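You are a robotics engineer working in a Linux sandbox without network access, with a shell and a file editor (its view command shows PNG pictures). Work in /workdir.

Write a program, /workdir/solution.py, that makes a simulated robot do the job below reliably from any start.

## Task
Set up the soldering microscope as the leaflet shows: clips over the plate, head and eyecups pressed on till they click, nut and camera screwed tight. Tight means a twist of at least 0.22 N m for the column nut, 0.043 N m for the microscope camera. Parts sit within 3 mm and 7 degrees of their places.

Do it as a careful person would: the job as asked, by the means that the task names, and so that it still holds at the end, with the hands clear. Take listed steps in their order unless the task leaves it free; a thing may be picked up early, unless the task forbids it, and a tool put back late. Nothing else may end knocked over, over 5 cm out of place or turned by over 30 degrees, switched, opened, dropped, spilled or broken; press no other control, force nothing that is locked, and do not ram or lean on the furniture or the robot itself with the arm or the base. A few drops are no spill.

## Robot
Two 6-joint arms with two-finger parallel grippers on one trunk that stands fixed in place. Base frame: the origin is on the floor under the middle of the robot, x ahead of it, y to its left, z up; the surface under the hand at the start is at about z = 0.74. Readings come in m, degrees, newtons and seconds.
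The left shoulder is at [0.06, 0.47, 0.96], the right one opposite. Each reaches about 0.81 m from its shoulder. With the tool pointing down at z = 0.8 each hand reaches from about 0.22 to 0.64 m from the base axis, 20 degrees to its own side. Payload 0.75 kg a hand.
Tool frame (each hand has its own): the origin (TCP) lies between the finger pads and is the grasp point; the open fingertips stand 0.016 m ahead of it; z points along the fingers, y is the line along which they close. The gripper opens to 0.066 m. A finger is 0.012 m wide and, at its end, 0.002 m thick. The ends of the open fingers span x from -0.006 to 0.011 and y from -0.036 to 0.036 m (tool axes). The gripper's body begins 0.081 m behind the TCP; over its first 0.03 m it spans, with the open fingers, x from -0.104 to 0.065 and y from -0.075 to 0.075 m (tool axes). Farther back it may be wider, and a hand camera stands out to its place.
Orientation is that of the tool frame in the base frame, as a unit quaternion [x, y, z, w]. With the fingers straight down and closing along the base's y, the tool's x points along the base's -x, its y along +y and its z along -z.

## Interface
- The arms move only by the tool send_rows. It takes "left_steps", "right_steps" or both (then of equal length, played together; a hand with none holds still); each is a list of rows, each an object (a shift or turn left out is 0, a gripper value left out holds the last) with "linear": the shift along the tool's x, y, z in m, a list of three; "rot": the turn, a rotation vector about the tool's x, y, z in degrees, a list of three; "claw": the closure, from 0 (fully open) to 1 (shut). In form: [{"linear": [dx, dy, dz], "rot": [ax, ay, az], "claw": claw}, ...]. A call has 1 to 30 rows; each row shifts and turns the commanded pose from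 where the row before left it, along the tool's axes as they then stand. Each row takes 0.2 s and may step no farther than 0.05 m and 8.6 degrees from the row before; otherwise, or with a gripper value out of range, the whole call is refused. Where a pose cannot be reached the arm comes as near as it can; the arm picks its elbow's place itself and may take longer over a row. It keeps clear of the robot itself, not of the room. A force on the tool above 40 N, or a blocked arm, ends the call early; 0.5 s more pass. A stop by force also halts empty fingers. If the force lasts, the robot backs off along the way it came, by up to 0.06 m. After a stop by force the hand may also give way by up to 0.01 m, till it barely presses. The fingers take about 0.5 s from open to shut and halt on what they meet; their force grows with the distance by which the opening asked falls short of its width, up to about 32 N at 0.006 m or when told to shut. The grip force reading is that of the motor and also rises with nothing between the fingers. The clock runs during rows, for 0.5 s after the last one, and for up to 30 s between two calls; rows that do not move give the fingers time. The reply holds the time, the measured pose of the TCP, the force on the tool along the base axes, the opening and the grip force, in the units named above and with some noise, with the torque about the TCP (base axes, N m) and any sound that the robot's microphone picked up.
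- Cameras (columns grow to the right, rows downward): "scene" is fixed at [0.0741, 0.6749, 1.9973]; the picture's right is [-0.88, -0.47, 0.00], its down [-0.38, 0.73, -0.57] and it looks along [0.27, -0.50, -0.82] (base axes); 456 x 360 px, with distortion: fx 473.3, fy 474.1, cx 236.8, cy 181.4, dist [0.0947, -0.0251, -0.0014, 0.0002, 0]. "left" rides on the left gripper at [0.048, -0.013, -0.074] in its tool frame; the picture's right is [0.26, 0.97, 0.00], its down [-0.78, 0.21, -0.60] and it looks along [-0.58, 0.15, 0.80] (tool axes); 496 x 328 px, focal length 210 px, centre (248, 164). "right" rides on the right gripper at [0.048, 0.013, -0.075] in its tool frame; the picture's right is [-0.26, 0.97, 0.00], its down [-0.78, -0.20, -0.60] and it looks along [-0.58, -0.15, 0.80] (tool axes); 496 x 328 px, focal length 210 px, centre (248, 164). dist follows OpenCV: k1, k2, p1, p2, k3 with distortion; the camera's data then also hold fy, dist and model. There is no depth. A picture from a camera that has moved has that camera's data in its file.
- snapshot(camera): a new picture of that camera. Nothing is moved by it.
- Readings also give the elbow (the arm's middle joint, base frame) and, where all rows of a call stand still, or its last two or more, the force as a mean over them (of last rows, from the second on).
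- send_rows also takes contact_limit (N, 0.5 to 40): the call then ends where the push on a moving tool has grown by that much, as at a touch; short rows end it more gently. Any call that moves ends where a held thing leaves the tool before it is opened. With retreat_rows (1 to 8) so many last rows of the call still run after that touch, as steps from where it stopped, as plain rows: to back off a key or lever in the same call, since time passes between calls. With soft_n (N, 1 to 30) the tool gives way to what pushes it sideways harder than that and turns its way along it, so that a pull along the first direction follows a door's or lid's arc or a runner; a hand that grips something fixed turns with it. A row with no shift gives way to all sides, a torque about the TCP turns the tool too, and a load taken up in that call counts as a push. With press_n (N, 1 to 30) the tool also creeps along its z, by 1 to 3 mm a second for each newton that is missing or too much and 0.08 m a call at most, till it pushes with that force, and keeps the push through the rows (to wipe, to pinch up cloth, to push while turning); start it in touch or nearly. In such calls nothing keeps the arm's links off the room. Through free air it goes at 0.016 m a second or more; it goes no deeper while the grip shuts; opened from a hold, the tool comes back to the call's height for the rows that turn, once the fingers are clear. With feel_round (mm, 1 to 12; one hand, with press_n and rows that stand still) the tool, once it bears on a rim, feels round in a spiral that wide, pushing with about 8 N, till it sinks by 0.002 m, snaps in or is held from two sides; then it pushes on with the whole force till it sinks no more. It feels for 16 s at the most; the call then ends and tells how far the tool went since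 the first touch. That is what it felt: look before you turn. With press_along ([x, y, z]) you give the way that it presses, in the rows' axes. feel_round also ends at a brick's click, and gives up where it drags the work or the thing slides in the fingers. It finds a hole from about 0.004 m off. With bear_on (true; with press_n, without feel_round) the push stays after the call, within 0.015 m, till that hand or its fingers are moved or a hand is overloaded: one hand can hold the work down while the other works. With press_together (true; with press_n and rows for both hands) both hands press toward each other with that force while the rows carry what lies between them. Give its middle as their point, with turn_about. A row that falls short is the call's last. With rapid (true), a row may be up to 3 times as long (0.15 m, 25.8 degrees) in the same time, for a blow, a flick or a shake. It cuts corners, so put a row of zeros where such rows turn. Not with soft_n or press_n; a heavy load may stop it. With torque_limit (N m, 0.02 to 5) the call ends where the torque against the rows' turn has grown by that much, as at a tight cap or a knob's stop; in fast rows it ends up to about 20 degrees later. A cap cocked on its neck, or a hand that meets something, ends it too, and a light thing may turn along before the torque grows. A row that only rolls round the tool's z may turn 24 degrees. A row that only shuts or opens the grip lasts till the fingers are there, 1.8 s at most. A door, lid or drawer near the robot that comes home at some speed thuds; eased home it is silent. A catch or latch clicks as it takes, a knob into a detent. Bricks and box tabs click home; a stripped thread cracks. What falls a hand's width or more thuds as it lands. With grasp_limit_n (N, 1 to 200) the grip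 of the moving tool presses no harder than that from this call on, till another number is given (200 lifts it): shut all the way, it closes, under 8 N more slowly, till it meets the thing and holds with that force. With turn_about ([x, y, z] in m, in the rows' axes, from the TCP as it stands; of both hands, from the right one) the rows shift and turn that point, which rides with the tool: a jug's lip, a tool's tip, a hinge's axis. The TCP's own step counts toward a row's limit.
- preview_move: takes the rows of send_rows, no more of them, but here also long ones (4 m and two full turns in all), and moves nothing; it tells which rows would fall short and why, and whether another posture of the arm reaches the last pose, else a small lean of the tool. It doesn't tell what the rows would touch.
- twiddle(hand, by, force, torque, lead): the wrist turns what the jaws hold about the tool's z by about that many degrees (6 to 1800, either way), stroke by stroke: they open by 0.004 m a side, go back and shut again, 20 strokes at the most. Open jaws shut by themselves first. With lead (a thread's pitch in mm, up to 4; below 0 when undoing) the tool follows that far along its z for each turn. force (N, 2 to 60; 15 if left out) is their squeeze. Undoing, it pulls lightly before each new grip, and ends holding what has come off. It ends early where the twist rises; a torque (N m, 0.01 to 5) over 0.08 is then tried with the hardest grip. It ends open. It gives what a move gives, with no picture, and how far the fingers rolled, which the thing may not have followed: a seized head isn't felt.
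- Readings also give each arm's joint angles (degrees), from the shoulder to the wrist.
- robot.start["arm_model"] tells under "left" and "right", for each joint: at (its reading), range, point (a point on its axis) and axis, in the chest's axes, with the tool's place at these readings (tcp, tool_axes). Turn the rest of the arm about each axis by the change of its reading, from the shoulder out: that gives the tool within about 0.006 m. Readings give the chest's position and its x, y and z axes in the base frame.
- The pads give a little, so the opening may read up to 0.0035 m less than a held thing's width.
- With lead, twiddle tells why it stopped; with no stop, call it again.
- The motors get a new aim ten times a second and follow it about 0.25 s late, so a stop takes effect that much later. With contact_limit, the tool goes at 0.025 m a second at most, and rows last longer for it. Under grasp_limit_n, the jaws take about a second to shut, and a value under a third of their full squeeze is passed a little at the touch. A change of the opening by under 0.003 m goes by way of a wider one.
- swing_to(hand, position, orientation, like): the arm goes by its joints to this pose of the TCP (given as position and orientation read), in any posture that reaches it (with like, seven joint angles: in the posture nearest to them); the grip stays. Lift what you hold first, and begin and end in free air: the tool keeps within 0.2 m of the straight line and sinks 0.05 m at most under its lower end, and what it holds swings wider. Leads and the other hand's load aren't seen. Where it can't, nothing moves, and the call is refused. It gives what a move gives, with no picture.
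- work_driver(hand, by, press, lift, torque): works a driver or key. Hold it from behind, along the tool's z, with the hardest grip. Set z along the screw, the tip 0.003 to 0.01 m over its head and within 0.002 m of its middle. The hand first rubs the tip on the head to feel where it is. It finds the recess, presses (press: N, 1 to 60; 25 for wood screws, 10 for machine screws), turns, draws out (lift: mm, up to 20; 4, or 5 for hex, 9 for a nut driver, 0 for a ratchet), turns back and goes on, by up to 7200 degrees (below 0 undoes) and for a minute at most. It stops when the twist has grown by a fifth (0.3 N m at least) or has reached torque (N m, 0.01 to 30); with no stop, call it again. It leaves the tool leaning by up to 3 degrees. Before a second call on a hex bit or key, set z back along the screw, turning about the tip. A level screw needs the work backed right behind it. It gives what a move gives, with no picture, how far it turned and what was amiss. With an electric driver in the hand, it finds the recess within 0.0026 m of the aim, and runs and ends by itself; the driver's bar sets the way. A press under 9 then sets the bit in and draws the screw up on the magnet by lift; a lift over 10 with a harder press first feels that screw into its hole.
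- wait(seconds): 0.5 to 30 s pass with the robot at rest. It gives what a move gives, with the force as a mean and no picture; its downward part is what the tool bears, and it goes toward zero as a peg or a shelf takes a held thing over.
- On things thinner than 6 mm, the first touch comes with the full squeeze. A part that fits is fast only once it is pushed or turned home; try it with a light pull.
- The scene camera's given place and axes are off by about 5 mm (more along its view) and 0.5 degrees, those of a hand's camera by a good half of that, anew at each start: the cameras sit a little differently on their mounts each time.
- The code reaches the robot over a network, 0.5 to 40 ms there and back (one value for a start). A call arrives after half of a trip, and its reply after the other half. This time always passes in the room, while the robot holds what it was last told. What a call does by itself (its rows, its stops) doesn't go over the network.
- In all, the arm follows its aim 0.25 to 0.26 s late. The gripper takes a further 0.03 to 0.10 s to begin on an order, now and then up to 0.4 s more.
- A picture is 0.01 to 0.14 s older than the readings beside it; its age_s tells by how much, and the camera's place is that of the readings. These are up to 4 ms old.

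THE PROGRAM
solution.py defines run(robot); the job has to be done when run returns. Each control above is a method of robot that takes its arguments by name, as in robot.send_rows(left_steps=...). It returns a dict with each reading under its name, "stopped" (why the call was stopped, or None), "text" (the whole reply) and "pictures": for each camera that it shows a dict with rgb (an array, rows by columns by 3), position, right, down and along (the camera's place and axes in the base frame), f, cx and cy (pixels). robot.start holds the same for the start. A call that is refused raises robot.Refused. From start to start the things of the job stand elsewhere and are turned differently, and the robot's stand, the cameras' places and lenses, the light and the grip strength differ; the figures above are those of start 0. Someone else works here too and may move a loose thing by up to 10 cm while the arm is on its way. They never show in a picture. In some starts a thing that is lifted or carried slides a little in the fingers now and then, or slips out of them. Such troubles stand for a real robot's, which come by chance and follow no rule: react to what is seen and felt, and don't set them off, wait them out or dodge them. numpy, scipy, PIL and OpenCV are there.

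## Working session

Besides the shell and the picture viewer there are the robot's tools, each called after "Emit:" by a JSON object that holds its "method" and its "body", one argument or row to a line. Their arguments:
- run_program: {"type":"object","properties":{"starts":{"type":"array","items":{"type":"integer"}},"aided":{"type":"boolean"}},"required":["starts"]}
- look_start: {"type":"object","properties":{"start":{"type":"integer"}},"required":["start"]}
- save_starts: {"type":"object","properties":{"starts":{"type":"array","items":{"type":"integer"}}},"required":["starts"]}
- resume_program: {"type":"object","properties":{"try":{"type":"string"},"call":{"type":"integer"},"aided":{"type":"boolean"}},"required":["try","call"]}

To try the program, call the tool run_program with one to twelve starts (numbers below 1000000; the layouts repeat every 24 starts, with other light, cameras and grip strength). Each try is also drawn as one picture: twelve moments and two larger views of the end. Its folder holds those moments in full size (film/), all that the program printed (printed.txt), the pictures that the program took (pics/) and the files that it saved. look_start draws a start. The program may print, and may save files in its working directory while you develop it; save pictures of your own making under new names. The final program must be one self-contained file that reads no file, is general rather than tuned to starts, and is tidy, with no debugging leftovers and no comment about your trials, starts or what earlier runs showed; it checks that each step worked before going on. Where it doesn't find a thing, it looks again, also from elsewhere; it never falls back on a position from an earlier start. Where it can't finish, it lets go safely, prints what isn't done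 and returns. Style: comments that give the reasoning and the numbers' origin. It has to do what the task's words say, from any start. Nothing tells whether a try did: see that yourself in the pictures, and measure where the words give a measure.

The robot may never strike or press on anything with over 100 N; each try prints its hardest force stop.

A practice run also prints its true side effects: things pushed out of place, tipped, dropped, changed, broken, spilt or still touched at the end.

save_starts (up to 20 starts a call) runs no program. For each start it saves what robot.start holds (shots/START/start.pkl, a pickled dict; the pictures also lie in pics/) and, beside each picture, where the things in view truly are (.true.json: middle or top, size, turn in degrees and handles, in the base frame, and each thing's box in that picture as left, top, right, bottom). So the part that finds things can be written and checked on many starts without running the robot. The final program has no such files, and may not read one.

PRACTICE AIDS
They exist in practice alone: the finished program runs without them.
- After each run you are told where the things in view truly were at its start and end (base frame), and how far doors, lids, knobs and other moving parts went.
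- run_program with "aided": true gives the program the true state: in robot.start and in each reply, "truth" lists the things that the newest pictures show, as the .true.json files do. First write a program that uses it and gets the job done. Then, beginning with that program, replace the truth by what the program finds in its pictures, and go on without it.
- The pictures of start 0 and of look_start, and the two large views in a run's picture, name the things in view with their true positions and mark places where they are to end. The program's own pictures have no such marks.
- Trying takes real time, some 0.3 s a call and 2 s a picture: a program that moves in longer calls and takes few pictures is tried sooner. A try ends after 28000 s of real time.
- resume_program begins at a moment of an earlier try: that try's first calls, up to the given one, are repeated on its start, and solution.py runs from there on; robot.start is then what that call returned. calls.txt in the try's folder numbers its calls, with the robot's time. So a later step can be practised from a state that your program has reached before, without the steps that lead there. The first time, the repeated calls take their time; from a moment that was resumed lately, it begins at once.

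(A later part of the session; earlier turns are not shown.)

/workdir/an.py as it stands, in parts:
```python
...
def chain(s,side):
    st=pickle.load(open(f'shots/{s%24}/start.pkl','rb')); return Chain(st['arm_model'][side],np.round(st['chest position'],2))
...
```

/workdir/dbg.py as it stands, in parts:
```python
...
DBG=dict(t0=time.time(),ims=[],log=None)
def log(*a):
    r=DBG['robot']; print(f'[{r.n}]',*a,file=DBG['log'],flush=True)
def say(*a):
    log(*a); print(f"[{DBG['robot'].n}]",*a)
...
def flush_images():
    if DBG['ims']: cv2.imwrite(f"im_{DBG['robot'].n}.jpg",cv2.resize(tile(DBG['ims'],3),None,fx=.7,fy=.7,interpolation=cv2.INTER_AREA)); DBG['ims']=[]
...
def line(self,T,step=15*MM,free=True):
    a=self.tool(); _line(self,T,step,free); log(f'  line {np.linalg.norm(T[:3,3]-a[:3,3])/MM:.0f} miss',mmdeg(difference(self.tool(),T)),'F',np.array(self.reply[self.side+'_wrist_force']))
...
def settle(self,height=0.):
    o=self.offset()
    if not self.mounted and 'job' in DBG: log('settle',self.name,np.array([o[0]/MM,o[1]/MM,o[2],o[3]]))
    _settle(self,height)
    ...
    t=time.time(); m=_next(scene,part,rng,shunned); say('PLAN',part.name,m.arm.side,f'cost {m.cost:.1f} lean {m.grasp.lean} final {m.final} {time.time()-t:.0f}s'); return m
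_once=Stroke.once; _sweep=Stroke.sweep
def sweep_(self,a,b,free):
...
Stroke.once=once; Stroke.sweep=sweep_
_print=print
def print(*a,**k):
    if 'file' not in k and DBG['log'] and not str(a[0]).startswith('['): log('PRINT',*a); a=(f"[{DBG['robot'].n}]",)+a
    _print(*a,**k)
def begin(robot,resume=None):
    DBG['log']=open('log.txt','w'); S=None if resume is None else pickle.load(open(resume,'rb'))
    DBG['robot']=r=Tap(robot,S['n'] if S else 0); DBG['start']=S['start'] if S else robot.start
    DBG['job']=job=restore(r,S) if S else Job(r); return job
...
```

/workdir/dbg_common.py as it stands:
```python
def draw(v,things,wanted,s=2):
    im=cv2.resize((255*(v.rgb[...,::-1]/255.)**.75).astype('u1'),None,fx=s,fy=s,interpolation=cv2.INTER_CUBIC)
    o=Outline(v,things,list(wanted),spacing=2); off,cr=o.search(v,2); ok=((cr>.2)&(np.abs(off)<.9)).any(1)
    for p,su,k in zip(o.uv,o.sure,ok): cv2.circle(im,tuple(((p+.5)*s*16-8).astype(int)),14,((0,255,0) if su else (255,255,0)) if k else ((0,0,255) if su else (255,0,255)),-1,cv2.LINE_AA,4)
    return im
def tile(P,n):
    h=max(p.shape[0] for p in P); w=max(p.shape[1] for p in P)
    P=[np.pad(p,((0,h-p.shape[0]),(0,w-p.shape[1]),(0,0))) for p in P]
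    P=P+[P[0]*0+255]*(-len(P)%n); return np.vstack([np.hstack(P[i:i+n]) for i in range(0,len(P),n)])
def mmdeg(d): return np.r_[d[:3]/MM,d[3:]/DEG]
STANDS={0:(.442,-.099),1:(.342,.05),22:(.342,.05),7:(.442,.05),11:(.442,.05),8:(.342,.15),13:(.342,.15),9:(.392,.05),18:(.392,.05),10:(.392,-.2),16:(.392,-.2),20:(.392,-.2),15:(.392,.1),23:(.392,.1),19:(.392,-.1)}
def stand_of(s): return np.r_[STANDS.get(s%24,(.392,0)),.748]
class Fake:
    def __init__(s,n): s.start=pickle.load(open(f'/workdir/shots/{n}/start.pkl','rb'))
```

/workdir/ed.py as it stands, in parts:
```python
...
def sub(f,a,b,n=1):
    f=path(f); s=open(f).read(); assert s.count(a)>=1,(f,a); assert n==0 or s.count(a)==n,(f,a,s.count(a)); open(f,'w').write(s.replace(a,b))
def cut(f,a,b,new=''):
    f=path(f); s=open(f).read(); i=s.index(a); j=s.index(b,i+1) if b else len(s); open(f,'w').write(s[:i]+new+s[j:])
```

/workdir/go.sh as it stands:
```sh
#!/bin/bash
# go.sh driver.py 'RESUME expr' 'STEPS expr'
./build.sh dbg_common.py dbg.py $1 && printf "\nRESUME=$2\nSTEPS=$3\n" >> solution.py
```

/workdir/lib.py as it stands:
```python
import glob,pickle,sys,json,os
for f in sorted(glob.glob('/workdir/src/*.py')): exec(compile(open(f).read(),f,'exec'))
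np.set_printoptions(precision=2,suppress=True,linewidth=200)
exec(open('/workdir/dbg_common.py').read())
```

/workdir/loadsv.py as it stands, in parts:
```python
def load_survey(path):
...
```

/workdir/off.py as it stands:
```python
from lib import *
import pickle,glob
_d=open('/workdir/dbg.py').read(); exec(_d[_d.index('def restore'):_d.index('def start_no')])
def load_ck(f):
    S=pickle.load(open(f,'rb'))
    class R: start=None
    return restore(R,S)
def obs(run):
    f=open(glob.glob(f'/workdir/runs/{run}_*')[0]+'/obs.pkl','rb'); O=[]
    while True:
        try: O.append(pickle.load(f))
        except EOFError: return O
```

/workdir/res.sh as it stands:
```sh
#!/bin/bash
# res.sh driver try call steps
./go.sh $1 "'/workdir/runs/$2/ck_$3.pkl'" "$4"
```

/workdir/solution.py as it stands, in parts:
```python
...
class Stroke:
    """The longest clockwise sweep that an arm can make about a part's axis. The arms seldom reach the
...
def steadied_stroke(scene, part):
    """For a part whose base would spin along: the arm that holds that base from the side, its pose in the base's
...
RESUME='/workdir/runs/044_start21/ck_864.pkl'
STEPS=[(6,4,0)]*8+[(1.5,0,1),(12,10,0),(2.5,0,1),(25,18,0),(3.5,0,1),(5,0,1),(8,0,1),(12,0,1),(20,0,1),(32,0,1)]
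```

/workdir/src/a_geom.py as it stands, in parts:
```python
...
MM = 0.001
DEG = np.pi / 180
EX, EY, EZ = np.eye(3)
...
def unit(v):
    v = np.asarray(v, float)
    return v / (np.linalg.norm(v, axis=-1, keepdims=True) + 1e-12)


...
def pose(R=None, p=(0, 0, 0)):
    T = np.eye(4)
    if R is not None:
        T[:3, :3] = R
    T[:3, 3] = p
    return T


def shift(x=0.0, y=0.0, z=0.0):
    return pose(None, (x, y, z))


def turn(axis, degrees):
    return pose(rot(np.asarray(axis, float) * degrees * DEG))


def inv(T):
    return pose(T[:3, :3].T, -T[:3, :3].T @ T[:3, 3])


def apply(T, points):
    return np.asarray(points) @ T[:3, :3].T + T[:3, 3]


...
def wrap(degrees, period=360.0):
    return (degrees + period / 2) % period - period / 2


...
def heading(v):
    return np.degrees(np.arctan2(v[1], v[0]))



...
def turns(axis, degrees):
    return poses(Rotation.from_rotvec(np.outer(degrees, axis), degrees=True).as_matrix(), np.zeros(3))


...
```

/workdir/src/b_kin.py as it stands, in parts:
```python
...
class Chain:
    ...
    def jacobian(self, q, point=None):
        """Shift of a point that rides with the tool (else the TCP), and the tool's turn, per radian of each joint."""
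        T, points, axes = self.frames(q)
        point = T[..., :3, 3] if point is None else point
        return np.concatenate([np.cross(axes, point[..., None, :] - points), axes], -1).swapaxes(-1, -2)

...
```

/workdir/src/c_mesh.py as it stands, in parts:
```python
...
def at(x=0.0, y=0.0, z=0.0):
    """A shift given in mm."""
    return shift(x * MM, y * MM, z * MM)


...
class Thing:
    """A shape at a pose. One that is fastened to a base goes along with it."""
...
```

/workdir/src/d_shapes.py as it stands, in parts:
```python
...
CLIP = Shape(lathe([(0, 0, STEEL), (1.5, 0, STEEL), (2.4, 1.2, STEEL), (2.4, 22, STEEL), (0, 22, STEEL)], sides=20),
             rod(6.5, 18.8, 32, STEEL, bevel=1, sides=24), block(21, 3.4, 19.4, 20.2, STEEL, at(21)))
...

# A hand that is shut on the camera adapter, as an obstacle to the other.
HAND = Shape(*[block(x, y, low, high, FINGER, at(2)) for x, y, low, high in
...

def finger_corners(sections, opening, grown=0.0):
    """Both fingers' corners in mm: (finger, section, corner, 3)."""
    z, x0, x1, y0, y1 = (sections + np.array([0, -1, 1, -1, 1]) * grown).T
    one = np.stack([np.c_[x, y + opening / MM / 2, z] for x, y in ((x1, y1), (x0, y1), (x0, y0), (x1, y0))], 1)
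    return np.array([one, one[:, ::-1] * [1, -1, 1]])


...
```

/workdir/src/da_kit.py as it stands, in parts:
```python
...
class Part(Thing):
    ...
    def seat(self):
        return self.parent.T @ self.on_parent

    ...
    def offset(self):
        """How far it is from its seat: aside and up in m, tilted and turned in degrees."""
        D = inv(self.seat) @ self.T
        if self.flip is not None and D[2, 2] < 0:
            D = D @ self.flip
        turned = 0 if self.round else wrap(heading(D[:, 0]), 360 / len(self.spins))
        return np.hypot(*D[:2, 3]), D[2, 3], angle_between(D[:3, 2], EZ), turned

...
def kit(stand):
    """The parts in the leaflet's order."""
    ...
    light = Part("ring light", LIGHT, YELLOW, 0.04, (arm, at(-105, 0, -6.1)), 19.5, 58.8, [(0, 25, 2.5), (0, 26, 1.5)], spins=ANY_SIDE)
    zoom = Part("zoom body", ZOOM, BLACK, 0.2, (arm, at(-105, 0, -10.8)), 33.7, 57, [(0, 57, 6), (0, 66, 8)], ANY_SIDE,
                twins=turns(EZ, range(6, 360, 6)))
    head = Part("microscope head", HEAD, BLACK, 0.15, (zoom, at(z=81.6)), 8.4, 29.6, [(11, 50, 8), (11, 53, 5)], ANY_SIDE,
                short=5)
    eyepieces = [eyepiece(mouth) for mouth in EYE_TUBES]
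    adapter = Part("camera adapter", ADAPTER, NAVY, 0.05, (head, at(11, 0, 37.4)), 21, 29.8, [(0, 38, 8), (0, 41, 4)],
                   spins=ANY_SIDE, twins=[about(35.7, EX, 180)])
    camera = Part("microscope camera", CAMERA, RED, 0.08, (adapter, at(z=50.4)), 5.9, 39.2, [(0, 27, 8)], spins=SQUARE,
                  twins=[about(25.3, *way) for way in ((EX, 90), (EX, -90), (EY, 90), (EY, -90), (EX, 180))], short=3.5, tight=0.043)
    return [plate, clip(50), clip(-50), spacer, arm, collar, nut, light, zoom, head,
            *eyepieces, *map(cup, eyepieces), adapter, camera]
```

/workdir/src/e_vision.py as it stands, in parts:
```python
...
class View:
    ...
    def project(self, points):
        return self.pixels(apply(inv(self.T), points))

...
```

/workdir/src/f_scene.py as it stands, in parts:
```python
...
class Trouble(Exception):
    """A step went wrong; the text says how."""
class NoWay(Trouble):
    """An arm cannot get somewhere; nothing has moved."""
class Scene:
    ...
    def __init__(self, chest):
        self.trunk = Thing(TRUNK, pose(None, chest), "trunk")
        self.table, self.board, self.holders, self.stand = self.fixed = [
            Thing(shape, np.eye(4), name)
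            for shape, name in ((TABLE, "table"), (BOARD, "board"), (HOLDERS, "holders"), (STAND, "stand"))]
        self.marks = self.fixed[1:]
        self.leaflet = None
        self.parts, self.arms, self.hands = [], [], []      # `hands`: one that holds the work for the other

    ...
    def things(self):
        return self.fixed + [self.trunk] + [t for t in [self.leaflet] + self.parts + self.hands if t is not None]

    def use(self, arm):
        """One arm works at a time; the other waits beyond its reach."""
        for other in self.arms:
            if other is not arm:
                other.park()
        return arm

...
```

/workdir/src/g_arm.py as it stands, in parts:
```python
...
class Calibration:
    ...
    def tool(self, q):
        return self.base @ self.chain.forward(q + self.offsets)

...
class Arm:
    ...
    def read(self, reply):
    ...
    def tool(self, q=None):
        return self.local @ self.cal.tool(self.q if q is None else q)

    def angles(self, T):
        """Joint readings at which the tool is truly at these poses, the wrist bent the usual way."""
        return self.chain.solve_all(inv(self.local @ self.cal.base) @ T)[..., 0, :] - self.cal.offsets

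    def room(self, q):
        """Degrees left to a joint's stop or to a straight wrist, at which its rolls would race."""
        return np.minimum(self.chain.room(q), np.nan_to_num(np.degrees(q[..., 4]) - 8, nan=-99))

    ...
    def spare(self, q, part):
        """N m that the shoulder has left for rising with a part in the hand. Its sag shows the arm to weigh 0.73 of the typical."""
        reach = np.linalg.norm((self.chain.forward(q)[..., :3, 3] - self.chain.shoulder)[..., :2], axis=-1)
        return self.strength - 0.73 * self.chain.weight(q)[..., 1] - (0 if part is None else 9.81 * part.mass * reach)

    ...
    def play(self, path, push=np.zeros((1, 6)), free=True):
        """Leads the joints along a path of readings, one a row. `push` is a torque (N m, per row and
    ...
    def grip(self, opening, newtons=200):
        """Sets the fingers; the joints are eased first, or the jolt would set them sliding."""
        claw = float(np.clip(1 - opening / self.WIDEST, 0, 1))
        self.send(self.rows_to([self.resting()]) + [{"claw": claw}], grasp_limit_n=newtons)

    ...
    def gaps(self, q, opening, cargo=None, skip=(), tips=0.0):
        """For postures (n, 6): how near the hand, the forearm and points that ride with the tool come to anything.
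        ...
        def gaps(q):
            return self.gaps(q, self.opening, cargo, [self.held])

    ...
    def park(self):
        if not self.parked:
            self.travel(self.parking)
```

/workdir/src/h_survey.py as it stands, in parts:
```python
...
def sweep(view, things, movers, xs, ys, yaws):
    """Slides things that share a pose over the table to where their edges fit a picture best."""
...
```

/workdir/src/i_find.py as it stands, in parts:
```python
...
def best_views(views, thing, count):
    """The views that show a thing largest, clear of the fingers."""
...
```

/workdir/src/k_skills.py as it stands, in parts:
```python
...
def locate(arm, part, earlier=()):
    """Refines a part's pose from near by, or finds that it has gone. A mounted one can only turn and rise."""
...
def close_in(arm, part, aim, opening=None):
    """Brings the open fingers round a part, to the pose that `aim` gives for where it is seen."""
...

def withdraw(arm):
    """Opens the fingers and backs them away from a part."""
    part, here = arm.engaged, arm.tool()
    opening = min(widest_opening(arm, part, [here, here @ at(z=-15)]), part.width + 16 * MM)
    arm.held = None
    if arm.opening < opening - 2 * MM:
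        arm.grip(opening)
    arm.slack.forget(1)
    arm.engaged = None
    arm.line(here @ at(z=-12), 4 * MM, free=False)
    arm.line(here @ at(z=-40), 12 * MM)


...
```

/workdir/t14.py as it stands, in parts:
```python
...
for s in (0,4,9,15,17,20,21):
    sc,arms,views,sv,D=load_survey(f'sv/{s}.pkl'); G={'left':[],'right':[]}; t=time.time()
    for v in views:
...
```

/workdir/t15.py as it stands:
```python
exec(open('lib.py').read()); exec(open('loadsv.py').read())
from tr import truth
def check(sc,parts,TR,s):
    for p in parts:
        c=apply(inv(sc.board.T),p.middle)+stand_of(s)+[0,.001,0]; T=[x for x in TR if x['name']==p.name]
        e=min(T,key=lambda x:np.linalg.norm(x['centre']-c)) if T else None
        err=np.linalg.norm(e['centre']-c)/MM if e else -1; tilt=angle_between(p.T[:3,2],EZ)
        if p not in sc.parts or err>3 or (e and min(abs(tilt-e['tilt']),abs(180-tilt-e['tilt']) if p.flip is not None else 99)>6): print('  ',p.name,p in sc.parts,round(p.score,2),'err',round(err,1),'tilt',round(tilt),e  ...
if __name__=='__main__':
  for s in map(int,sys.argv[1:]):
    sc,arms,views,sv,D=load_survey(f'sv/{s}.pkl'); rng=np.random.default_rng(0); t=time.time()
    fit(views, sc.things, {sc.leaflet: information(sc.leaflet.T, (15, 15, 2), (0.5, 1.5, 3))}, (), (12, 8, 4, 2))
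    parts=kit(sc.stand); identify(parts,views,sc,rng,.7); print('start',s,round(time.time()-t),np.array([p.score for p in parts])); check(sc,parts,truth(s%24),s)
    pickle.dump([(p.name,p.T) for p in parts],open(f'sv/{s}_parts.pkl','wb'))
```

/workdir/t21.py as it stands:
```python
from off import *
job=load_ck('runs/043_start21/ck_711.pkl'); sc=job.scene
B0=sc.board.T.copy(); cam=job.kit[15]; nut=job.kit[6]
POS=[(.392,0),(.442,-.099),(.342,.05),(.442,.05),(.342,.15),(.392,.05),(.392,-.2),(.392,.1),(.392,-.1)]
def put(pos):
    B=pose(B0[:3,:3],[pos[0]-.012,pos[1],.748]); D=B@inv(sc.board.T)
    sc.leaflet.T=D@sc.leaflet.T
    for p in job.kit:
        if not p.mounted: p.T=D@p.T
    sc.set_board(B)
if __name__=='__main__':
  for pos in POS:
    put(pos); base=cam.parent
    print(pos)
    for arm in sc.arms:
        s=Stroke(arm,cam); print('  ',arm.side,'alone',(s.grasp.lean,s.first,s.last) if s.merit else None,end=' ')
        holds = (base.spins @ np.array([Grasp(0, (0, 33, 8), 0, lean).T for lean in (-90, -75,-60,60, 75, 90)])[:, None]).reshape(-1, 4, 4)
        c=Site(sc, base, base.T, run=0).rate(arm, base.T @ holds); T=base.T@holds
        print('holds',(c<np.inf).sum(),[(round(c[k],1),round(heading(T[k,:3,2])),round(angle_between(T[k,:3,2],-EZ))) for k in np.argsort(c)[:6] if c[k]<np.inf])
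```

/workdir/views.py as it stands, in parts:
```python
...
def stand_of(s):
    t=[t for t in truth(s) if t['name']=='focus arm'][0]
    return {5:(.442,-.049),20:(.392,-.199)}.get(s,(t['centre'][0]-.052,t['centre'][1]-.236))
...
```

View /workdir/runs/045_start21/film.png

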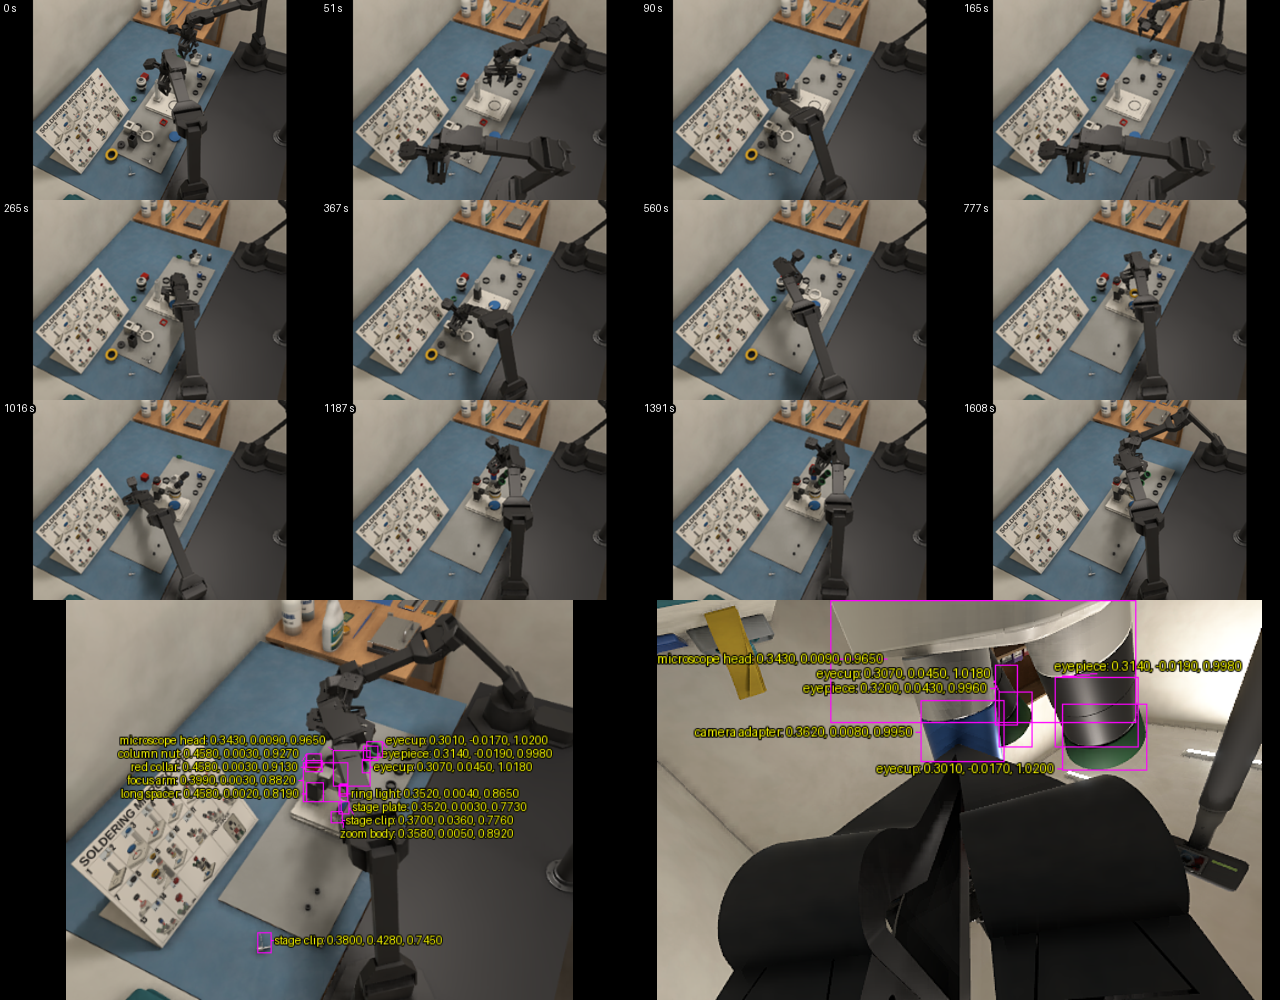

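```bash
cd /workdir; cat > x5.py <<'EOF'
def run(robot):
    job=begin(robot,RESUME); sc=job.scene; p=job.kit[15]; base=p.parent
    try:
        holder,hold,st=steadied_stroke(sc,p); arm=st.arm
        arm.engaged=p; locate(arm,p)
        def tau(): return np.array(arm.reply[arm.side+'_moment'])[2]
        def truth():
            T={x['name']:x for x in job.robot.truth if x['name'] in('microscope camera','camera adapter')}
            if len(T)<2: return T
            a,c=T['camera adapter'],T['microscope camera']; return f"rel {wrap(c['yaw']-a['yaw']):.0f}"
        placed=False
        for N,push,held,sign in STEPS:
            if held and not placed:
                close_in(holder,base,lambda: base.T@hold); placed=True
            if held and holder.opening>33*MM: holder.grip(0)
            if placed and not held and holder.opening<33*MM: holder.grip(39*MM)
            a0=st.start; a1=a0-90
            if sign<0: a0,a1=a1,a0
            now=heading((inv(st.frame)@arm.tool()@inv(st.grasp.T))[:,0]); now=a0+wrap(now-a0)
            st.sweep(now,a0,True)
            arm.grip(0,newtons=N); out=[]; w=arm.opening
            A=np.linspace(a0,a1,4)
            for a,b in zip(A,A[1:]):
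                path=arm.angles(np.array([st.tool(x) for x in np.linspace(a,b,5)[1:]]))
                arm.play(path,push=(-push*EZ)@arm.chain.jacobian(path)[...,:3,:],free=False)
                out.append(f'{tau():.2f}/{arm.opening/MM:.1f}')
                if arm.opening>w+5*MM: break
                p.T=p.T@turn(EZ,b-a)
            arm.grip(64*MM); locate(arm,p)
            say(f'N {N} push {push} held {held} {a0:.0f}>{b:.0f} h {p.offset()[1]/MM:.1f}',*out,truth())
    except Exception: say(traceback.format_exc()[-400:])
    flush_images()
EOF
./res.sh x5.py 044_start21 864 '[(12,10,0,1)]*2+[(4,0,0,-1),(6,3,0,-1),(9,6,0,-1),(12,10,0,-1),(20,15,0,-1)]+[(4,0,1,-1)]*5+[(6,4,0,1)]*2+[(12,10,0,1)]*2+[(3,0,0,1)]*2'
```

```text
2541 solution.py
```

Emit:
{"method": "resume_program", "body": {
  "try": "044_start21",
  "call": 864,
  "aided": true
}}

```text
start 21: the program ran to its end; ended at 1585 s after 129 calls; force stops 0; side effects: mi camera is still touched; picture: runs/046_start21/film.png
truly, at the start (base frame, m): stage plate middle [0.271, 0.173, 0.753], turned -123.0 degrees; stage clip middle [0.38, 0.428, 0.745], turned 129.0 degrees; stage clip middle [0.341, 0.346, 0.753], turned -174.0 degrees; long spacer middle [0.441, 0.306, 0.785], turned 88.0 degrees; focus arm middle [0.444, 0.236, 0.773], turned -90.0 degrees; red collar middle [0.362, 0.12, 0.754], turned 84.0 degrees; ring light middle [0.501, 0.404, 0.759], turned 5.0 degrees; zoom body middle [0.579, -0.038, 0.785], turned 63.0 degrees; eyepiece middle [0.394, -0.205, 0.773], turned 71.0 degrees; eyepiece middle [0.317, -0.453, 0.765], turned -30.0 degrees; camera adapter middle [0.312, -0.267, 0.776], turned -132.0 degrees; column nut middle [0.492, 0.336, 0.756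], turned -90.0 degrees; microscope head middle [0.394, -0.4, 0.781], turned 94.0 degrees; eyecup middle [0.589, 0.046, 0.748], turned -127.0 degrees; eyecup middle [0.497, -0.384, 0.754], turned -78.0 degrees; microscope camera middle [0.607, -0.118, 0.761], turned -96.0 degrees
truly, at the end (base frame, m): stage clip middle [0.38, 0.428, 0.745], turned 129.0 degrees; long spacer middle [0.458, 0.002, 0.819], turned 90.0 degrees; focus arm middle [0.4, 0.002, 0.882], turned -90.0 degrees; red collar middle [0.458, 0.002, 0.913], turned 89.0 degrees; zoom body middle [0.357, 0.003, 0.891], turned -91.0 degrees; eyepiece middle [0.319, 0.036, 0.996], turned 167.0 degrees; eyepiece middle [0.315, -0.026, 0.996], turned -12.0 degrees; camera adapter middle [0.362, 0.001, 0.994], turned -115.0 degrees; column nut middle [0.458, 0.002, 0.927], turned 1.0 degrees; microscope head middle [0.342, 0.003, 0.964], turned -94.0 degrees; eyecup middle [0.306, 0.037, 1.019], turned 105.0 degrees; eyecup middle [0.302, -0.025, 1.019], turned 82.0 degrees; microscope camera middle [0.362, 0.001, 1.039], turned 157.0 degrees; microscope stand middle [0.393, 0.002, 0.84], turned -90.0 degrees; microscope board middle [0.392, 0.001, 0.751], turned -90.0 degrees
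[872] N 12 push 10 held 0 306>216 h 1.0 0.16/39.6 0.11/39.6 0.15/39.6 rel 25
[879] N 12 push 10 held 0 307>217 h 0.9 0.16/39.5 0.13/39.5 0.13/39.5 rel 25
[886] N 4 push 0 held 0 219>309 h 0.9 0.01/40.0 -0.10/40.0 -0.09/40.0 rel 25
[893] N 6 push 3 held 0 219>309 h 1.0 -0.06/39.8 -0.13/39.8 -0.09/39.8 rel 25
[900] N 9 push 6 held 0 219>309 h 1.1 -0.06/39.8 -0.15/39.8 -0.10/39.8 rel 26
[907] N 12 push 10 held 0 218>308 h 1.0 -0.05/39.5 -0.04/39.7 -0.06/39.7 rel 113
[914] N 20 push 15 held 0 218>308 h 1.2 0.01/39.6 -0.09/39.5 -0.12/39.7 rel -154
[933] N 4 push 0 held 1 219>309 h 1.6 0.01/40.1 -0.09/40.1 -0.13/40.1 rel -64
[940] N 4 push 0 held 1 219>309 h 1.9 0.00/40.2 -0.10/40.2 -0.07/40.2 rel 25
[947] N 4 push 0 held 1 219>309 h 2.1 -0.01/40.1 -0.08/40.1 -0.10/40.1 rel 115
[954] N 4 push 0 held 1 219>309 h 2.1 -0.01/40.0 -0.06/40.0 -0.10/40.0 rel -155
[961] N 4 push 0 held 1 219>309 h 2.2 -0.01/39.8 -0.08/39.8 -0.11/39.8 rel -66
[969] N 6 push 4 held 0 309>219 h 2.5 0.06/40.0 0.00/39.8 0.07/39.9 rel -155
[976] N 6 push 4 held 0 309>219 h 2.1 0.09/40.1 -0.01/40.1 0.06/40.1 rel 117
[983] N 12 push 10 held 0 310>220 h 1.7 0.06/39.9 0.00/39.8 0.06/39.8 rel 26
[990] N 12 push 10 held 0 310>220 h 1.5 0.04/40.0 0.02/40.0 0.06/40.0 rel -64
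  r = _umath_linalg.det(a, signature=signature)
[993] alg/_linalg.py", line 1862, in svd
    u, s, vh = gufunc(a, signature=signature)
               ~~~~~~^^^^^^^^^^^^^^^^^^^^^^^^
    raise LinAlgError("SVD did not converge")
numpy.linalg.LinAlgError: SVD did not converge
```

```bash
cat /workdir/runs/046*/printed.txt | cut -c1-200 | head -8
```

```text
[872] N 12 push 10 held 0 306>216 h 1.0 0.16/39.6 0.11/39.6 0.15/39.6 rel 25
[879] N 12 push 10 held 0 307>217 h 0.9 0.16/39.5 0.13/39.5 0.13/39.5 rel 25
[886] N 4 push 0 held 0 219>309 h 0.9 0.01/40.0 -0.10/40.0 -0.09/40.0 rel 25
[893] N 6 push 3 held 0 219>309 h 1.0 -0.06/39.8 -0.13/39.8 -0.09/39.8 rel 25
[900] N 9 push 6 held 0 219>309 h 1.1 -0.06/39.8 -0.15/39.8 -0.10/39.8 rel 26
[907] N 12 push 10 held 0 218>308 h 1.0 -0.05/39.5 -0.04/39.7 -0.06/39.7 rel 113
[914] N 20 push 15 held 0 218>308 h 1.2 0.01/39.6 -0.09/39.5 -0.12/39.7 rel -154
[933] N 4 push 0 held 1 219>309 h 1.6 0.01/40.1 -0.09/40.1 -0.13/40.1 rel -64
```

```bash
cd /workdir; head -12 runs/045*/calls.txt | cut -c1-160; awk '{print $3,$4}' runs/045*/calls.txt | head -0; python - <<'EOF'
import re,collections
L=open('/workdir/runs/045_start21/calls.txt').read().splitlines()
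print(len(L)); print(L[300:303])
EOF
grep CHECKPOINT runs/046*/log.txt | tail -2; df -h /workdir | tail -1; du -sh runs
```

```text
1 5.1 s swing_to
2 8.7 s send_rows
3 9.4 s swing_to
4 12.6 s send_rows
5 12.6 s snapshot
6 21.1 s send_rows
7 21.1 s snapshot
8 24.6 s send_rows
9 24.6 s snapshot
10 31.0 s send_rows
11 31.0 s snapshot
12 35.8 s send_rows
1042
['301 533.3 s send_rows', '302 537.0 s send_rows', '303 538.0 s send_rows']
/dev/vda        252G  2.0G   80G   3% /
449M	runs
```

```bash
cd /workdir; python - <<'EOF'
import collections
L=[l.split() for l in open('/workdir/runs/045_start21/calls.txt').read().splitlines()]
t=0; C=collections.Counter(); T=collections.Counter()
marks=[94,266,440,548,711,864]
for l in L[:864]:
    n=int(l[0]); dt=float(l[1])-t; t=float(l[1]); C[l[3]]+=1; T[l[3]]+=dt
    if n in marks: print(n,t,dict(C),{k:round(v) for k,v in T.items()})
EOF
cat loadsv.py | head -30; cat tr.py
```

```text
94 235.0 {'swing_to': 2, 'send_rows': 49, 'snapshot': 43} {'swing_to': 6, 'send_rows': 229, 'snapshot': 0}
266 462.6 {'swing_to': 2, 'send_rows': 177, 'snapshot': 87} {'swing_to': 6, 'send_rows': 457, 'snapshot': 0}
440 772.0 {'swing_to': 4, 'send_rows': 319, 'snapshot': 117} {'swing_to': 9, 'send_rows': 763, 'snapshot': 1}
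548 922.5 {'swing_to': 13, 'send_rows': 388, 'snapshot': 147} {'swing_to': 24, 'send_rows': 898, 'snapshot': 1}
711 1144.7 {'swing_to': 27, 'send_rows': 493, 'snapshot': 191} {'swing_to': 46, 'send_rows': 1097, 'snapshot': 1}
864 1374.6 {'swing_to': 29, 'send_rows': 624, 'snapshot': 211} {'swing_to': 49, 'send_rows': 1324, 'snapshot': 1}
def load_survey(path):
    D=pickle.load(open(path,'rb'))
    class R: start=D['start']
    sc=Scene(np.round(R.start['chest position'],2)); sc.set_board(D['board']); sc.leaflet=Thing(LEAFLET,D['leaflet'],'leaflet')
    arms={s:Arm(R,s,sc) for s in ('left','right')}; views=[]
    def mk(e):
        v=View.__new__(View); v.f,v.centre,v.rgb,v.T=e['f'],e['centre'],e['rgb'],e['T']; v.size=np.array(v.rgb.shape[1::-1]); v.near=[]; v.info=None; v.prior=v.T.copy(); return v
    for s in arms: arms[s].cal.set(D['cal'][s])
    for e in D['views']:
        v=mk(e); v.arm=a=arms[e['side']]; v.q=e['q']; v.near=[Thing(finger_shape(.066),inv(a.cal.mount),'fingers')]; views.append(v)
    return sc,list(arms.values()),views,mk(D['scene']),D
import json,glob
def truth(s):
    out=[]
    for c in ('scene','left','right'):
        for t in json.load(open(f'shots/{s}/pics/000_{c}.true.json'))['things']:
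            if not any(o['name']==t['name'] and o['centre']==t['centre'] for o in out): out.append(t)
    return out
if __name__=='__main__':
    from collections import defaultdict
    D=defaultdict(list)
    for s in range(24):
        for t in truth(s): D[t['name']].append((s,t))
    for n,l in D.items():
        print(n,l[0][1]['size'], set(tuple(t['size']) for s,t in l), set(k for s,t in l for k in t))
        print('   '+' | '.join(f"{s}:{t['centre'][0]:.2f},{t['centre'][1]:.2f},{t['centre'][2]:.3f} y{t.get('yaw'):.0f} t{t.get('tilt')}" for s,t in l))
```

```bash
cd /workdir; cat > src/l_screw.py <<'EOF'


# ---------------------------------------------------------------- screwing

SLIP_LEVER = 25 * MM            # fingers slip round the nut at a twist of at least this times their force
SPIN_LEVER = 9 * MM             # the adapter spins in its port at a twist of about this times the push on it


class Screwing:
    """An arm's longest clockwise sweep about a part's axis. The arms seldom reach the top of the
    microscope with an upright hand, so the hand leans and goes round on a cone."""

    def __init__(self, arm, part):
        self.arm, self.part, self.merit, self.easiest = arm, part, 0, np.inf
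        self.opening = min(2 * np.linalg.norm(part.skin[:, :2], axis=1).max() + 12 * MM, arm.WIDEST)
        angles, outward = np.arange(360, -360, -5), pose(None, 4 * MM * unit(part.T[:3, 3] - arm.chain.shoulder))
        for grasp in part.grasps:
            if abs(grasp.lean) > 50 or grasp.rank:
                continue
            tools = self.frame @ turns(EZ, angles[:72]) @ grasp.T
            q = arm.angles(np.array([outward @ tools, tools @ at(z=-45), shift(z=-part.short) @ tools]))
            good = arm.room(q).min(0) > 6
            good[good] = arm.gaps(q[2, good], self.opening, skip=[part, part.parent]) > 4 * MM
            good, q = np.tile(good, 2), np.tile(q[2], (2, 1))
            first = 0
            for k in range(1, len(angles)):
                if not (good[k - 1] and good[k]) or np.abs(q[k] - q[k - 1]).max() > 20 * DEG:
                    first = k
                # A square is turned by whole quarters, with 10 degrees to spare.
                length = min(angles[first] - angles[k], 200)
                length = length * (length >= 40) if part.round else max(length - 10, 0) // 90 * 90
                if length / (1 + abs(grasp.lean) / 25) > self.merit:
                    self.merit, self.grasp = length / (1 + abs(grasp.lean) / 25), grasp
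                    self.first, self.last = angles[k] + length + 10 * (not part.round), angles[k] + 5 * (not part.round)

    @property
    def frame(self):
        return pose(self.part.seat[:3, :3], self.part.T[:3, 3])

    @property
    def start(self):
        """Where the fingers take hold; on a square that is at two flats."""
        return self.first - (0 if self.part.round else (self.first - self.part.offset()[3]) % 90)

    def tool(self, angle):
        return self.frame @ turn(EZ, angle) @ self.grasp.T

    def sweep(self, start, end, push=None):
        """Goes round with open fingers, or with shut ones and a push downward."""
        angles = np.linspace(start, end, int(abs(end - start) / 8) + 2)[1:]
        path = self.arm.angles(np.array([shift(z=0 if push is None else -MM) @ self.tool(angle) for angle in angles]))
        if np.isnan(path).any():
            raise NoWay(f"the {self.arm.side} arm does not reach round the {self.part.name}")
        self.arm.play(path, -(push or 0) * self.arm.chain.jacobian(path)[:, 2], free=push is None)

    def stroke(self, newtons, push):
        """Grips and turns. Returns the fingers' opening and the twist (N m) at each 30 degrees."""
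        arm, start, readings = self.arm, self.start, []
        arm.grip(0, newtons=newtons)
        if arm.opening < self.part.width - 7 * MM:
            raise Trouble(f"the fingers missed the {self.part.name}")
        marks = np.linspace(start, self.last, int((start - self.last - 1) / 32) + 2)
        for k, end in enumerate(marks):
            if k:
                self.sweep(marks[k - 1], end, push)
            readings.append((arm.opening, arm.reply[arm.side + "_moment"][2]))
        self.part.T = self.part.T @ turn(EZ, self.last - start)
        arm.grip(self.opening)
        return np.transpose(readings)

    def wrench(self, count):
        """For the nut, the grip is the torque wrench: set to slip at twice the twist asked for.
        Slipping, the fingers climb the nut's corners, which shows in their opening."""
        openings = self.stroke(2 * self.part.tight / SLIP_LEVER, 0)[0]
        return (openings - np.minimum.accumulate(openings)).max() > 1.5 * MM

    def clutch(self, count):
        """Once the camera is home, the adapter spins along under it. A push, built up over the first strokes, makes
        that take three times the twist asked for; it shows as a rise over the twist of running down."""
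        push = min(4 + count, 3 * self.part.tight / SPIN_LEVER)
        twist_read = self.stroke(1.5 * push, push)[1, 1:].mean()
        self.easiest = min(self.easiest, twist_read)
        return count > 9 and twist_read > self.easiest + 1.5 * self.part.tight

    def work(self):
        """Turns the part until it is down and has twice in a row refused to go farther."""
        arm, part, refusals = self.arm, self.part, 0
        close_in(arm, part, lambda: self.tool(self.start), self.opening)
        # The nut has seven turns to go and the camera three; a few more are granted.
        for count in range(int((11 if part.round else 7) * 360 / (self.first - self.last))):
            refusals = refusals + 1 if (self.wrench if part.round else self.clutch)(count) else 0
            if part.round or count % 2 == 0 or refusals:
                locate(arm, part)
            if refusals == 2:
                break
            self.sweep(self.last, self.start)
            if np.linalg.norm(arm.tool()[:3, 3] - self.tool(self.start)[:3, 3]) > 2 * MM:
                arm.line(self.tool(self.start), 3 * MM)
        withdraw(arm)
        if refusals < 2 or part.offset()[1] > 2.5 * MM:
            raise Trouble(f"the {part.name} does not come tight")


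def screw_home(scene, part):
    screwing = max((Screwing(arm, part) for arm in scene.arms), key=lambda one: one.merit)
    if not screwing.merit:
        raise NoWay(f"no hand can turn the {part.name}")
    scene.use(screwing.arm)
    screwing.work()
    part.settle()
    part.done = True
EOF
cat > e.py <<'EOF'
from ed import *
sub('da_','(adapter, at(z=50.4)), 5.9,','(adapter, at(z=51.4)), 4.9,')
sub('da_','short=3.5, tight=0.043','short=2.4, tight=0.043')
cut('d_sh','# A hand that is shut on','def finger_corners','')
sub('f_sc','self.parts, self.arms, self.hands = [], [], []      # `hands`: one that holds the work for the other','self.parts, self.arms = [], []')
sub('f_sc',' + self.parts + self.hands if',' + self.parts if')
sub('m_job','''                withdraw(arm)
                if scene.hands:
                    arm.park()
                scene.hands = []
''','''                withdraw(arm)
''')
cut('dbg.py','_once=Stroke.once','_print=print','''_stroke=Screwing.stroke
def stroke(self,n,push):
    a=self.start; r=_stroke(self,n,push); T=[x['yaw'] for x in DBG['robot'].truth or [] if x['name'] in(self.part.name,self.part.parent.name)]
    log(f'STROKE {self.arm.side} lean {self.grasp.lean} {a:.0f}->{self.last:.0f} push {push:.0f} h {self.part.offset()[1]/MM:.1f}',r[0]/MM,r[1]*100,T); return r
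Screwing.stroke=stroke
''')
EOF
python e.py; cat ed.py; sed -i '/^if __name__/,$d' t21.py; cat >> t21.py <<'EOF'
if __name__=='__main__':
  for pos in POS:
    put(pos); print(pos,end=' ')
    for part in (cam,nut):
      keep=sc.parts
      if part is nut: sc.parts=job.kit[:7]
      for arm in sc.arms:
        s=Screwing(arm,part); print('  ',arm.side[0],(s.grasp.lean,s.first,s.last) if s.merit else None,end=' ')
      sc.parts=keep
    print()
EOF
python t21.py | sed 's/np.float64//g;s/np.int64//g'
```

```text
import glob
def path(f):
    if '/' in f or f.endswith('.py'): return f
    L=[x for x in sorted(glob.glob('/workdir/src/*.py')) if x.split('/')[-1].startswith(f if '_' in f else f+'_')]; assert len(L)==1,(f,L); return L[0]
def sub(f,a,b,n=1):
    f=path(f); s=open(f).read(); assert s.count(a)>=1,(f,a); assert n==0 or s.count(a)==n,(f,a,s.count(a)); open(f,'w').write(s.replace(a,b))
def cut(f,a,b,new=''):
    f=path(f); s=open(f).read(); i=s.index(a); j=s.index(b,i+1) if b else len(s); open(f,'w').write(s[:i]+new+s[j:])
(0.392, 0)    l ((30), (305), (210))    r ((30), (60), (-35))    l ((-30), (110), (70))    r ((-30), (290), (250)) 
(0.442, -0.099)    l None    r ((10), (45), (-50))    l None    r ((20), (20), (-20)) 
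(0.342, 0.05)    l ((0), (360), (175))    r ((30), (55), (-40))    l ((0), (290), (250))    r ((-30), (290), (250)) 
(0.442, 0.05)    l ((20), (305), (210))    r ((50), (50), (-45))    l ((-30), (200), (160))    r None 
(0.342, 0.15)    l ((0), (360), (175))    r None    l ((0), (290), (250))    r None 
(0.392, 0.05)    l ((10), (305), (210))    r ((40), (55), (-40))    l ((20), (290), (250))    r None 
(0.392, -0.2)    l None    r ((0), (150), (-35))    l None    r ((0), (290), (250)) 
(0.392, 0.1)    l ((0), (360), (175))    r None    l ((0), (290), (250))    r None 
(0.392, -0.1)    l None    r ((0), (155), (-30))    l None    r ((0), (290), (250)) 
```

```bash
cd /workdir; cat > e.py <<'EOF'
from ed import *
sub('l_sc','shift(z=-part.short) @ tools','shift(z=-part.offset()[1]) @ tools')
EOF
python e.py; sed -i 's/if part is nut: sc.parts=job.kit\[:7\]/if part is nut: sc.parts=job.kit[:7]; nut.settle(.008)/' t21.py; python t21.py | sed 's/np.float64//g;s/np.int64//g'; grep -h "twist\|stroke\|STROKE" runs/026*/printed.txt runs/025*/printed.txt | head -20 | cut -c1-200
```

```text
(0.392, 0)    l ((30), (305), (210))    r ((30), (60), (-35))    l ((30), (10), (-110))    r ((30), (105), (-10)) 
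(0.442, -0.099)    l None    r ((10), (45), (-50))    l None    r ((20), (100), (-25)) 
(0.342, 0.05)    l ((0), (360), (175))    r ((30), (55), (-40))    l ((0), (360), (160))    r ((40), (115), (-5)) 
(0.442, 0.05)    l ((20), (305), (210))    r ((50), (50), (-45))    l ((30), (15), (-100))    r ((45), (85), (10)) 
(0.342, 0.15)    l ((0), (360), (175))    r None    l ((0), (360), (160))    r ((45), (80), (40)) 
(0.392, 0.05)    l ((10), (305), (210))    r ((40), (55), (-40))    l ((20), (25), (-115))    r ((40), (100), (5)) 
(0.392, -0.2)    l None    r ((0), (150), (-35))    l None    r ((0), (200), (0)) 
(0.392, 0.1)    l ((0), (360), (175))    r None    l ((0), (360), (160))    r ((45), (85), (20)) 
(0.392, -0.1)    l None    r ((0), (155), (-30))    l ((45), (340), (270))    r ((0), (205), (5)) 
```

```bash
cd /workdir; ls sv; (python t15.py 9 15 21 > /tmp/a.txt 2>&1 & python t15.py 0 4 17 20 > /tmp/b.txt 2>&1; wait); cat /tmp/a.txt /tmp/b.txt
```

```text
0.pkl
0_parts.pkl
15.pkl
15_parts.pkl
17.pkl
17_parts.pkl
20.pkl
20_parts.pkl
21.pkl
21_parts.pkl
4.pkl
4_parts.pkl
9.pkl
9_parts.pkl
start 9 73 [1.01 0.96 0.42 1.02 0.94 1.   0.83 0.95 0.91 0.96 0.92 0.9  0.84 0.83 0.77 0.95]
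   stage clip False 0.42 err 556.9 tilt 87 90
start 15 69 [1.19 0.98 0.53 1.12 0.95 0.94 0.87 0.97 0.96 0.98 1.05 0.97 0.94 0.84 0.94 0.99]
   stage clip False 0.53 err 367.5 tilt 73 90
start 21 72 [1.1  1.   0.61 1.09 1.   0.98 0.85 0.98 0.98 0.9  1.   0.77 0.8  0.54 0.85 0.73]
   stage clip False 0.61 err 132.1 tilt 77 90
   zoom body True 0.98 err 13.0 tilt 1 0
   eyecup False 0.54 err 5.3 tilt 25 29
start 0 63 [1.04 1.06 1.02 0.94 0.93 0.92 0.83 0.95 0.94 0.88 0.97 0.96 0.76 0.75 0.89 0.97]
   stage clip True 1.02 err 2.0 tilt 98 90
   column nut True 0.83 err 1.9 tilt 9 0
start 4 61 [1.09 1.11 1.03 1.09 1.   1.01 0.9  0.97 0.91 0.97 1.05 1.02 0.95 0.87 0.92 1.04]
   column nut True 0.9 err 1.5 tilt 7 0
start 17 67 [1.02 0.89 0.85 1.09 1.01 0.91 0.8  0.94 0.77 0.8  0.92 0.93 0.78 0.81 0.85 0.91]
   stage clip True 0.89 err 1.9 tilt 104 90
   eyecup True 0.81 err 418.8 tilt 27 0
start 20 68 [1.05 0.7  0.95 1.09 0.88 1.   0.74 0.87 1.02 1.   0.93 0.88 0.94 0.91 0.92 0.99]
   stage clip True 0.7 err 97.3 tilt 74 90
```

```bash
cd /workdir; python - <<'EOF'
from tr import truth
for s in range(24):
    T=truth(s); print(s,len([t for t in T if t['name'] not in('microscope stand','microscope board')]),' | '.join(f"{t['centre'][0]:.3f},{t['centre'][1]:.3f},{t['centre'][2]:.3f} t{t.get('tilt')}" for t in T if t['name']=='stage clip'))
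EOF
sed -n 1,166p src/c_mesh.py | grep -n "STEEL\|class \|def " | head -40
```

```text
0 16 0.363,0.128,0.753 t90 | 0.338,0.194,0.753 t90
1 16 0.424,0.498,0.745 t90 | 0.242,0.367,0.753 t90
2 16 0.479,0.425,0.745 t90 | 0.379,0.424,0.745 t90
3 16 0.304,0.256,0.763 t3 | 0.293,0.313,0.753 t90
4 16 0.268,0.168,0.753 t90 | 0.381,0.129,0.753 t90
5 16 0.514,0.421,0.745 t90 | 0.248,0.356,0.752 t103
6 16 0.414,0.305,0.753 t90 | 0.272,0.347,0.753 t90
7 16 0.493,0.195,0.753 t90 | 0.497,0.434,0.747 t101
8 16 0.446,0.538,0.750 t90 | 0.372,0.580,0.745 t90
9 16 0.261,0.130,0.753 t90 | 0.515,0.468,0.745 t90
10 15 0.290,0.065,0.753 t90 | 0.485,-0.072,0.753 t90
11 16 0.293,0.035,0.747 t100 | 0.361,0.211,0.753 t90
12 16 0.348,0.327,0.753 t90 | 0.267,0.351,0.753 t90
13 15 0.432,0.319,0.753 t90
14 16 0.254,0.204,0.757 t90 | 0.293,0.311,0.753 t90
15 16 0.488,0.255,0.753 t90 | 0.231,0.424,0.745 t90
16 14 0.278,0.118,0.753 t90
17 15 0.351,0.302,0.753 t90 | 0.363,0.116,0.753 t90
18 15 0.313,0.259,0.753 t90 | 0.249,0.318,0.753 t107
19 16 0.237,0.113,0.750 t90 | 0.411,0.081,0.753 t90
20 15 0.527,0.143,0.753 t90 | 0.353,0.020,0.753 t90
21 16 0.380,0.428,0.745 t90 | 0.341,0.346,0.753 t90
22 16 0.322,0.386,0.753 t90 | 0.274,0.188,0.753 t90
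23 16 0.407,0.536,0.745 t90 | 0.249,0.238,0.753 t90
10:STEEL, GLASS = (170, 168, 165, 1), (62, 66, 72, 1)
13:class Solid:
17:    def __init__(self, rings, colours, is_round=False, at=None):
35:def lathe(profile, at=None, sides=40):
42:def prism(profile, at=None):
51:def at(x=0.0, y=0.0, z=0.0):
56:def block(x, y, low, high, colour, where=None, corner=0.0, bevel=0.0):
63:def rod(radius, low, high, colour, where=None, bevel=0.0, sides=40):
69:def tube(inner, outer, low, high, colour, where=None, lead=0.0):
76:def sleeve(inner, outer, high, colour, corner, bevel, lead, where=None):
84:class Shape:
87:    def __init__(self, *solids):
112:    def surface(self, count):
124:    def distances(self, points):
133:    def distance(self, points):
137:def spread(counts):
143:class Thing:
146:    def __init__(self, shape, T, name=""):
150:    def T(self):
154:    def T(self, T):
157:    def fasten(self, base):
161:    def middle(self):
164:    def bounds(self):
```

```bash
cd /workdir; cat > t22.py <<'EOF'
exec(open('lib.py').read()); exec(open('loadsv.py').read())
from tr import truth
rows=[]
for s,k in ((9,1),(15,1),(21,0),(20,0)):
    sc,arms,views,sv,D=load_survey(f'sv/{s}.pkl')
    c=np.array([t for t in truth(s) if t['name']=='stage clip'][k]['centre'])-stand_of(s); c=apply(sc.board.T,c)
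    th=Thing(CLIP,pose(None,c-CLIP.middle)); P=[]
    for v in best_views(views,th,6):
        uv=v.project(c); d=np.linalg.norm(v.T[:3,3]-c)
        im=cv2.getRectSubPix(v.rgb,(64,64),tuple(map(float,uv)))[...,::-1]
        im=cv2.resize(im,None,fx=3.2,fy=3.2,interpolation=cv2.INTER_CUBIC); cv2.putText(im,f'{d:.2f}',(3,14),0,.5,(0,255,255),1); P.append(im)
    rows+=P+[P[0]*0]*(6-len(P))
cv2.imwrite('v/a.png',tile(rows,6))
EOF
python t22.py
```

```text
(no output)
```

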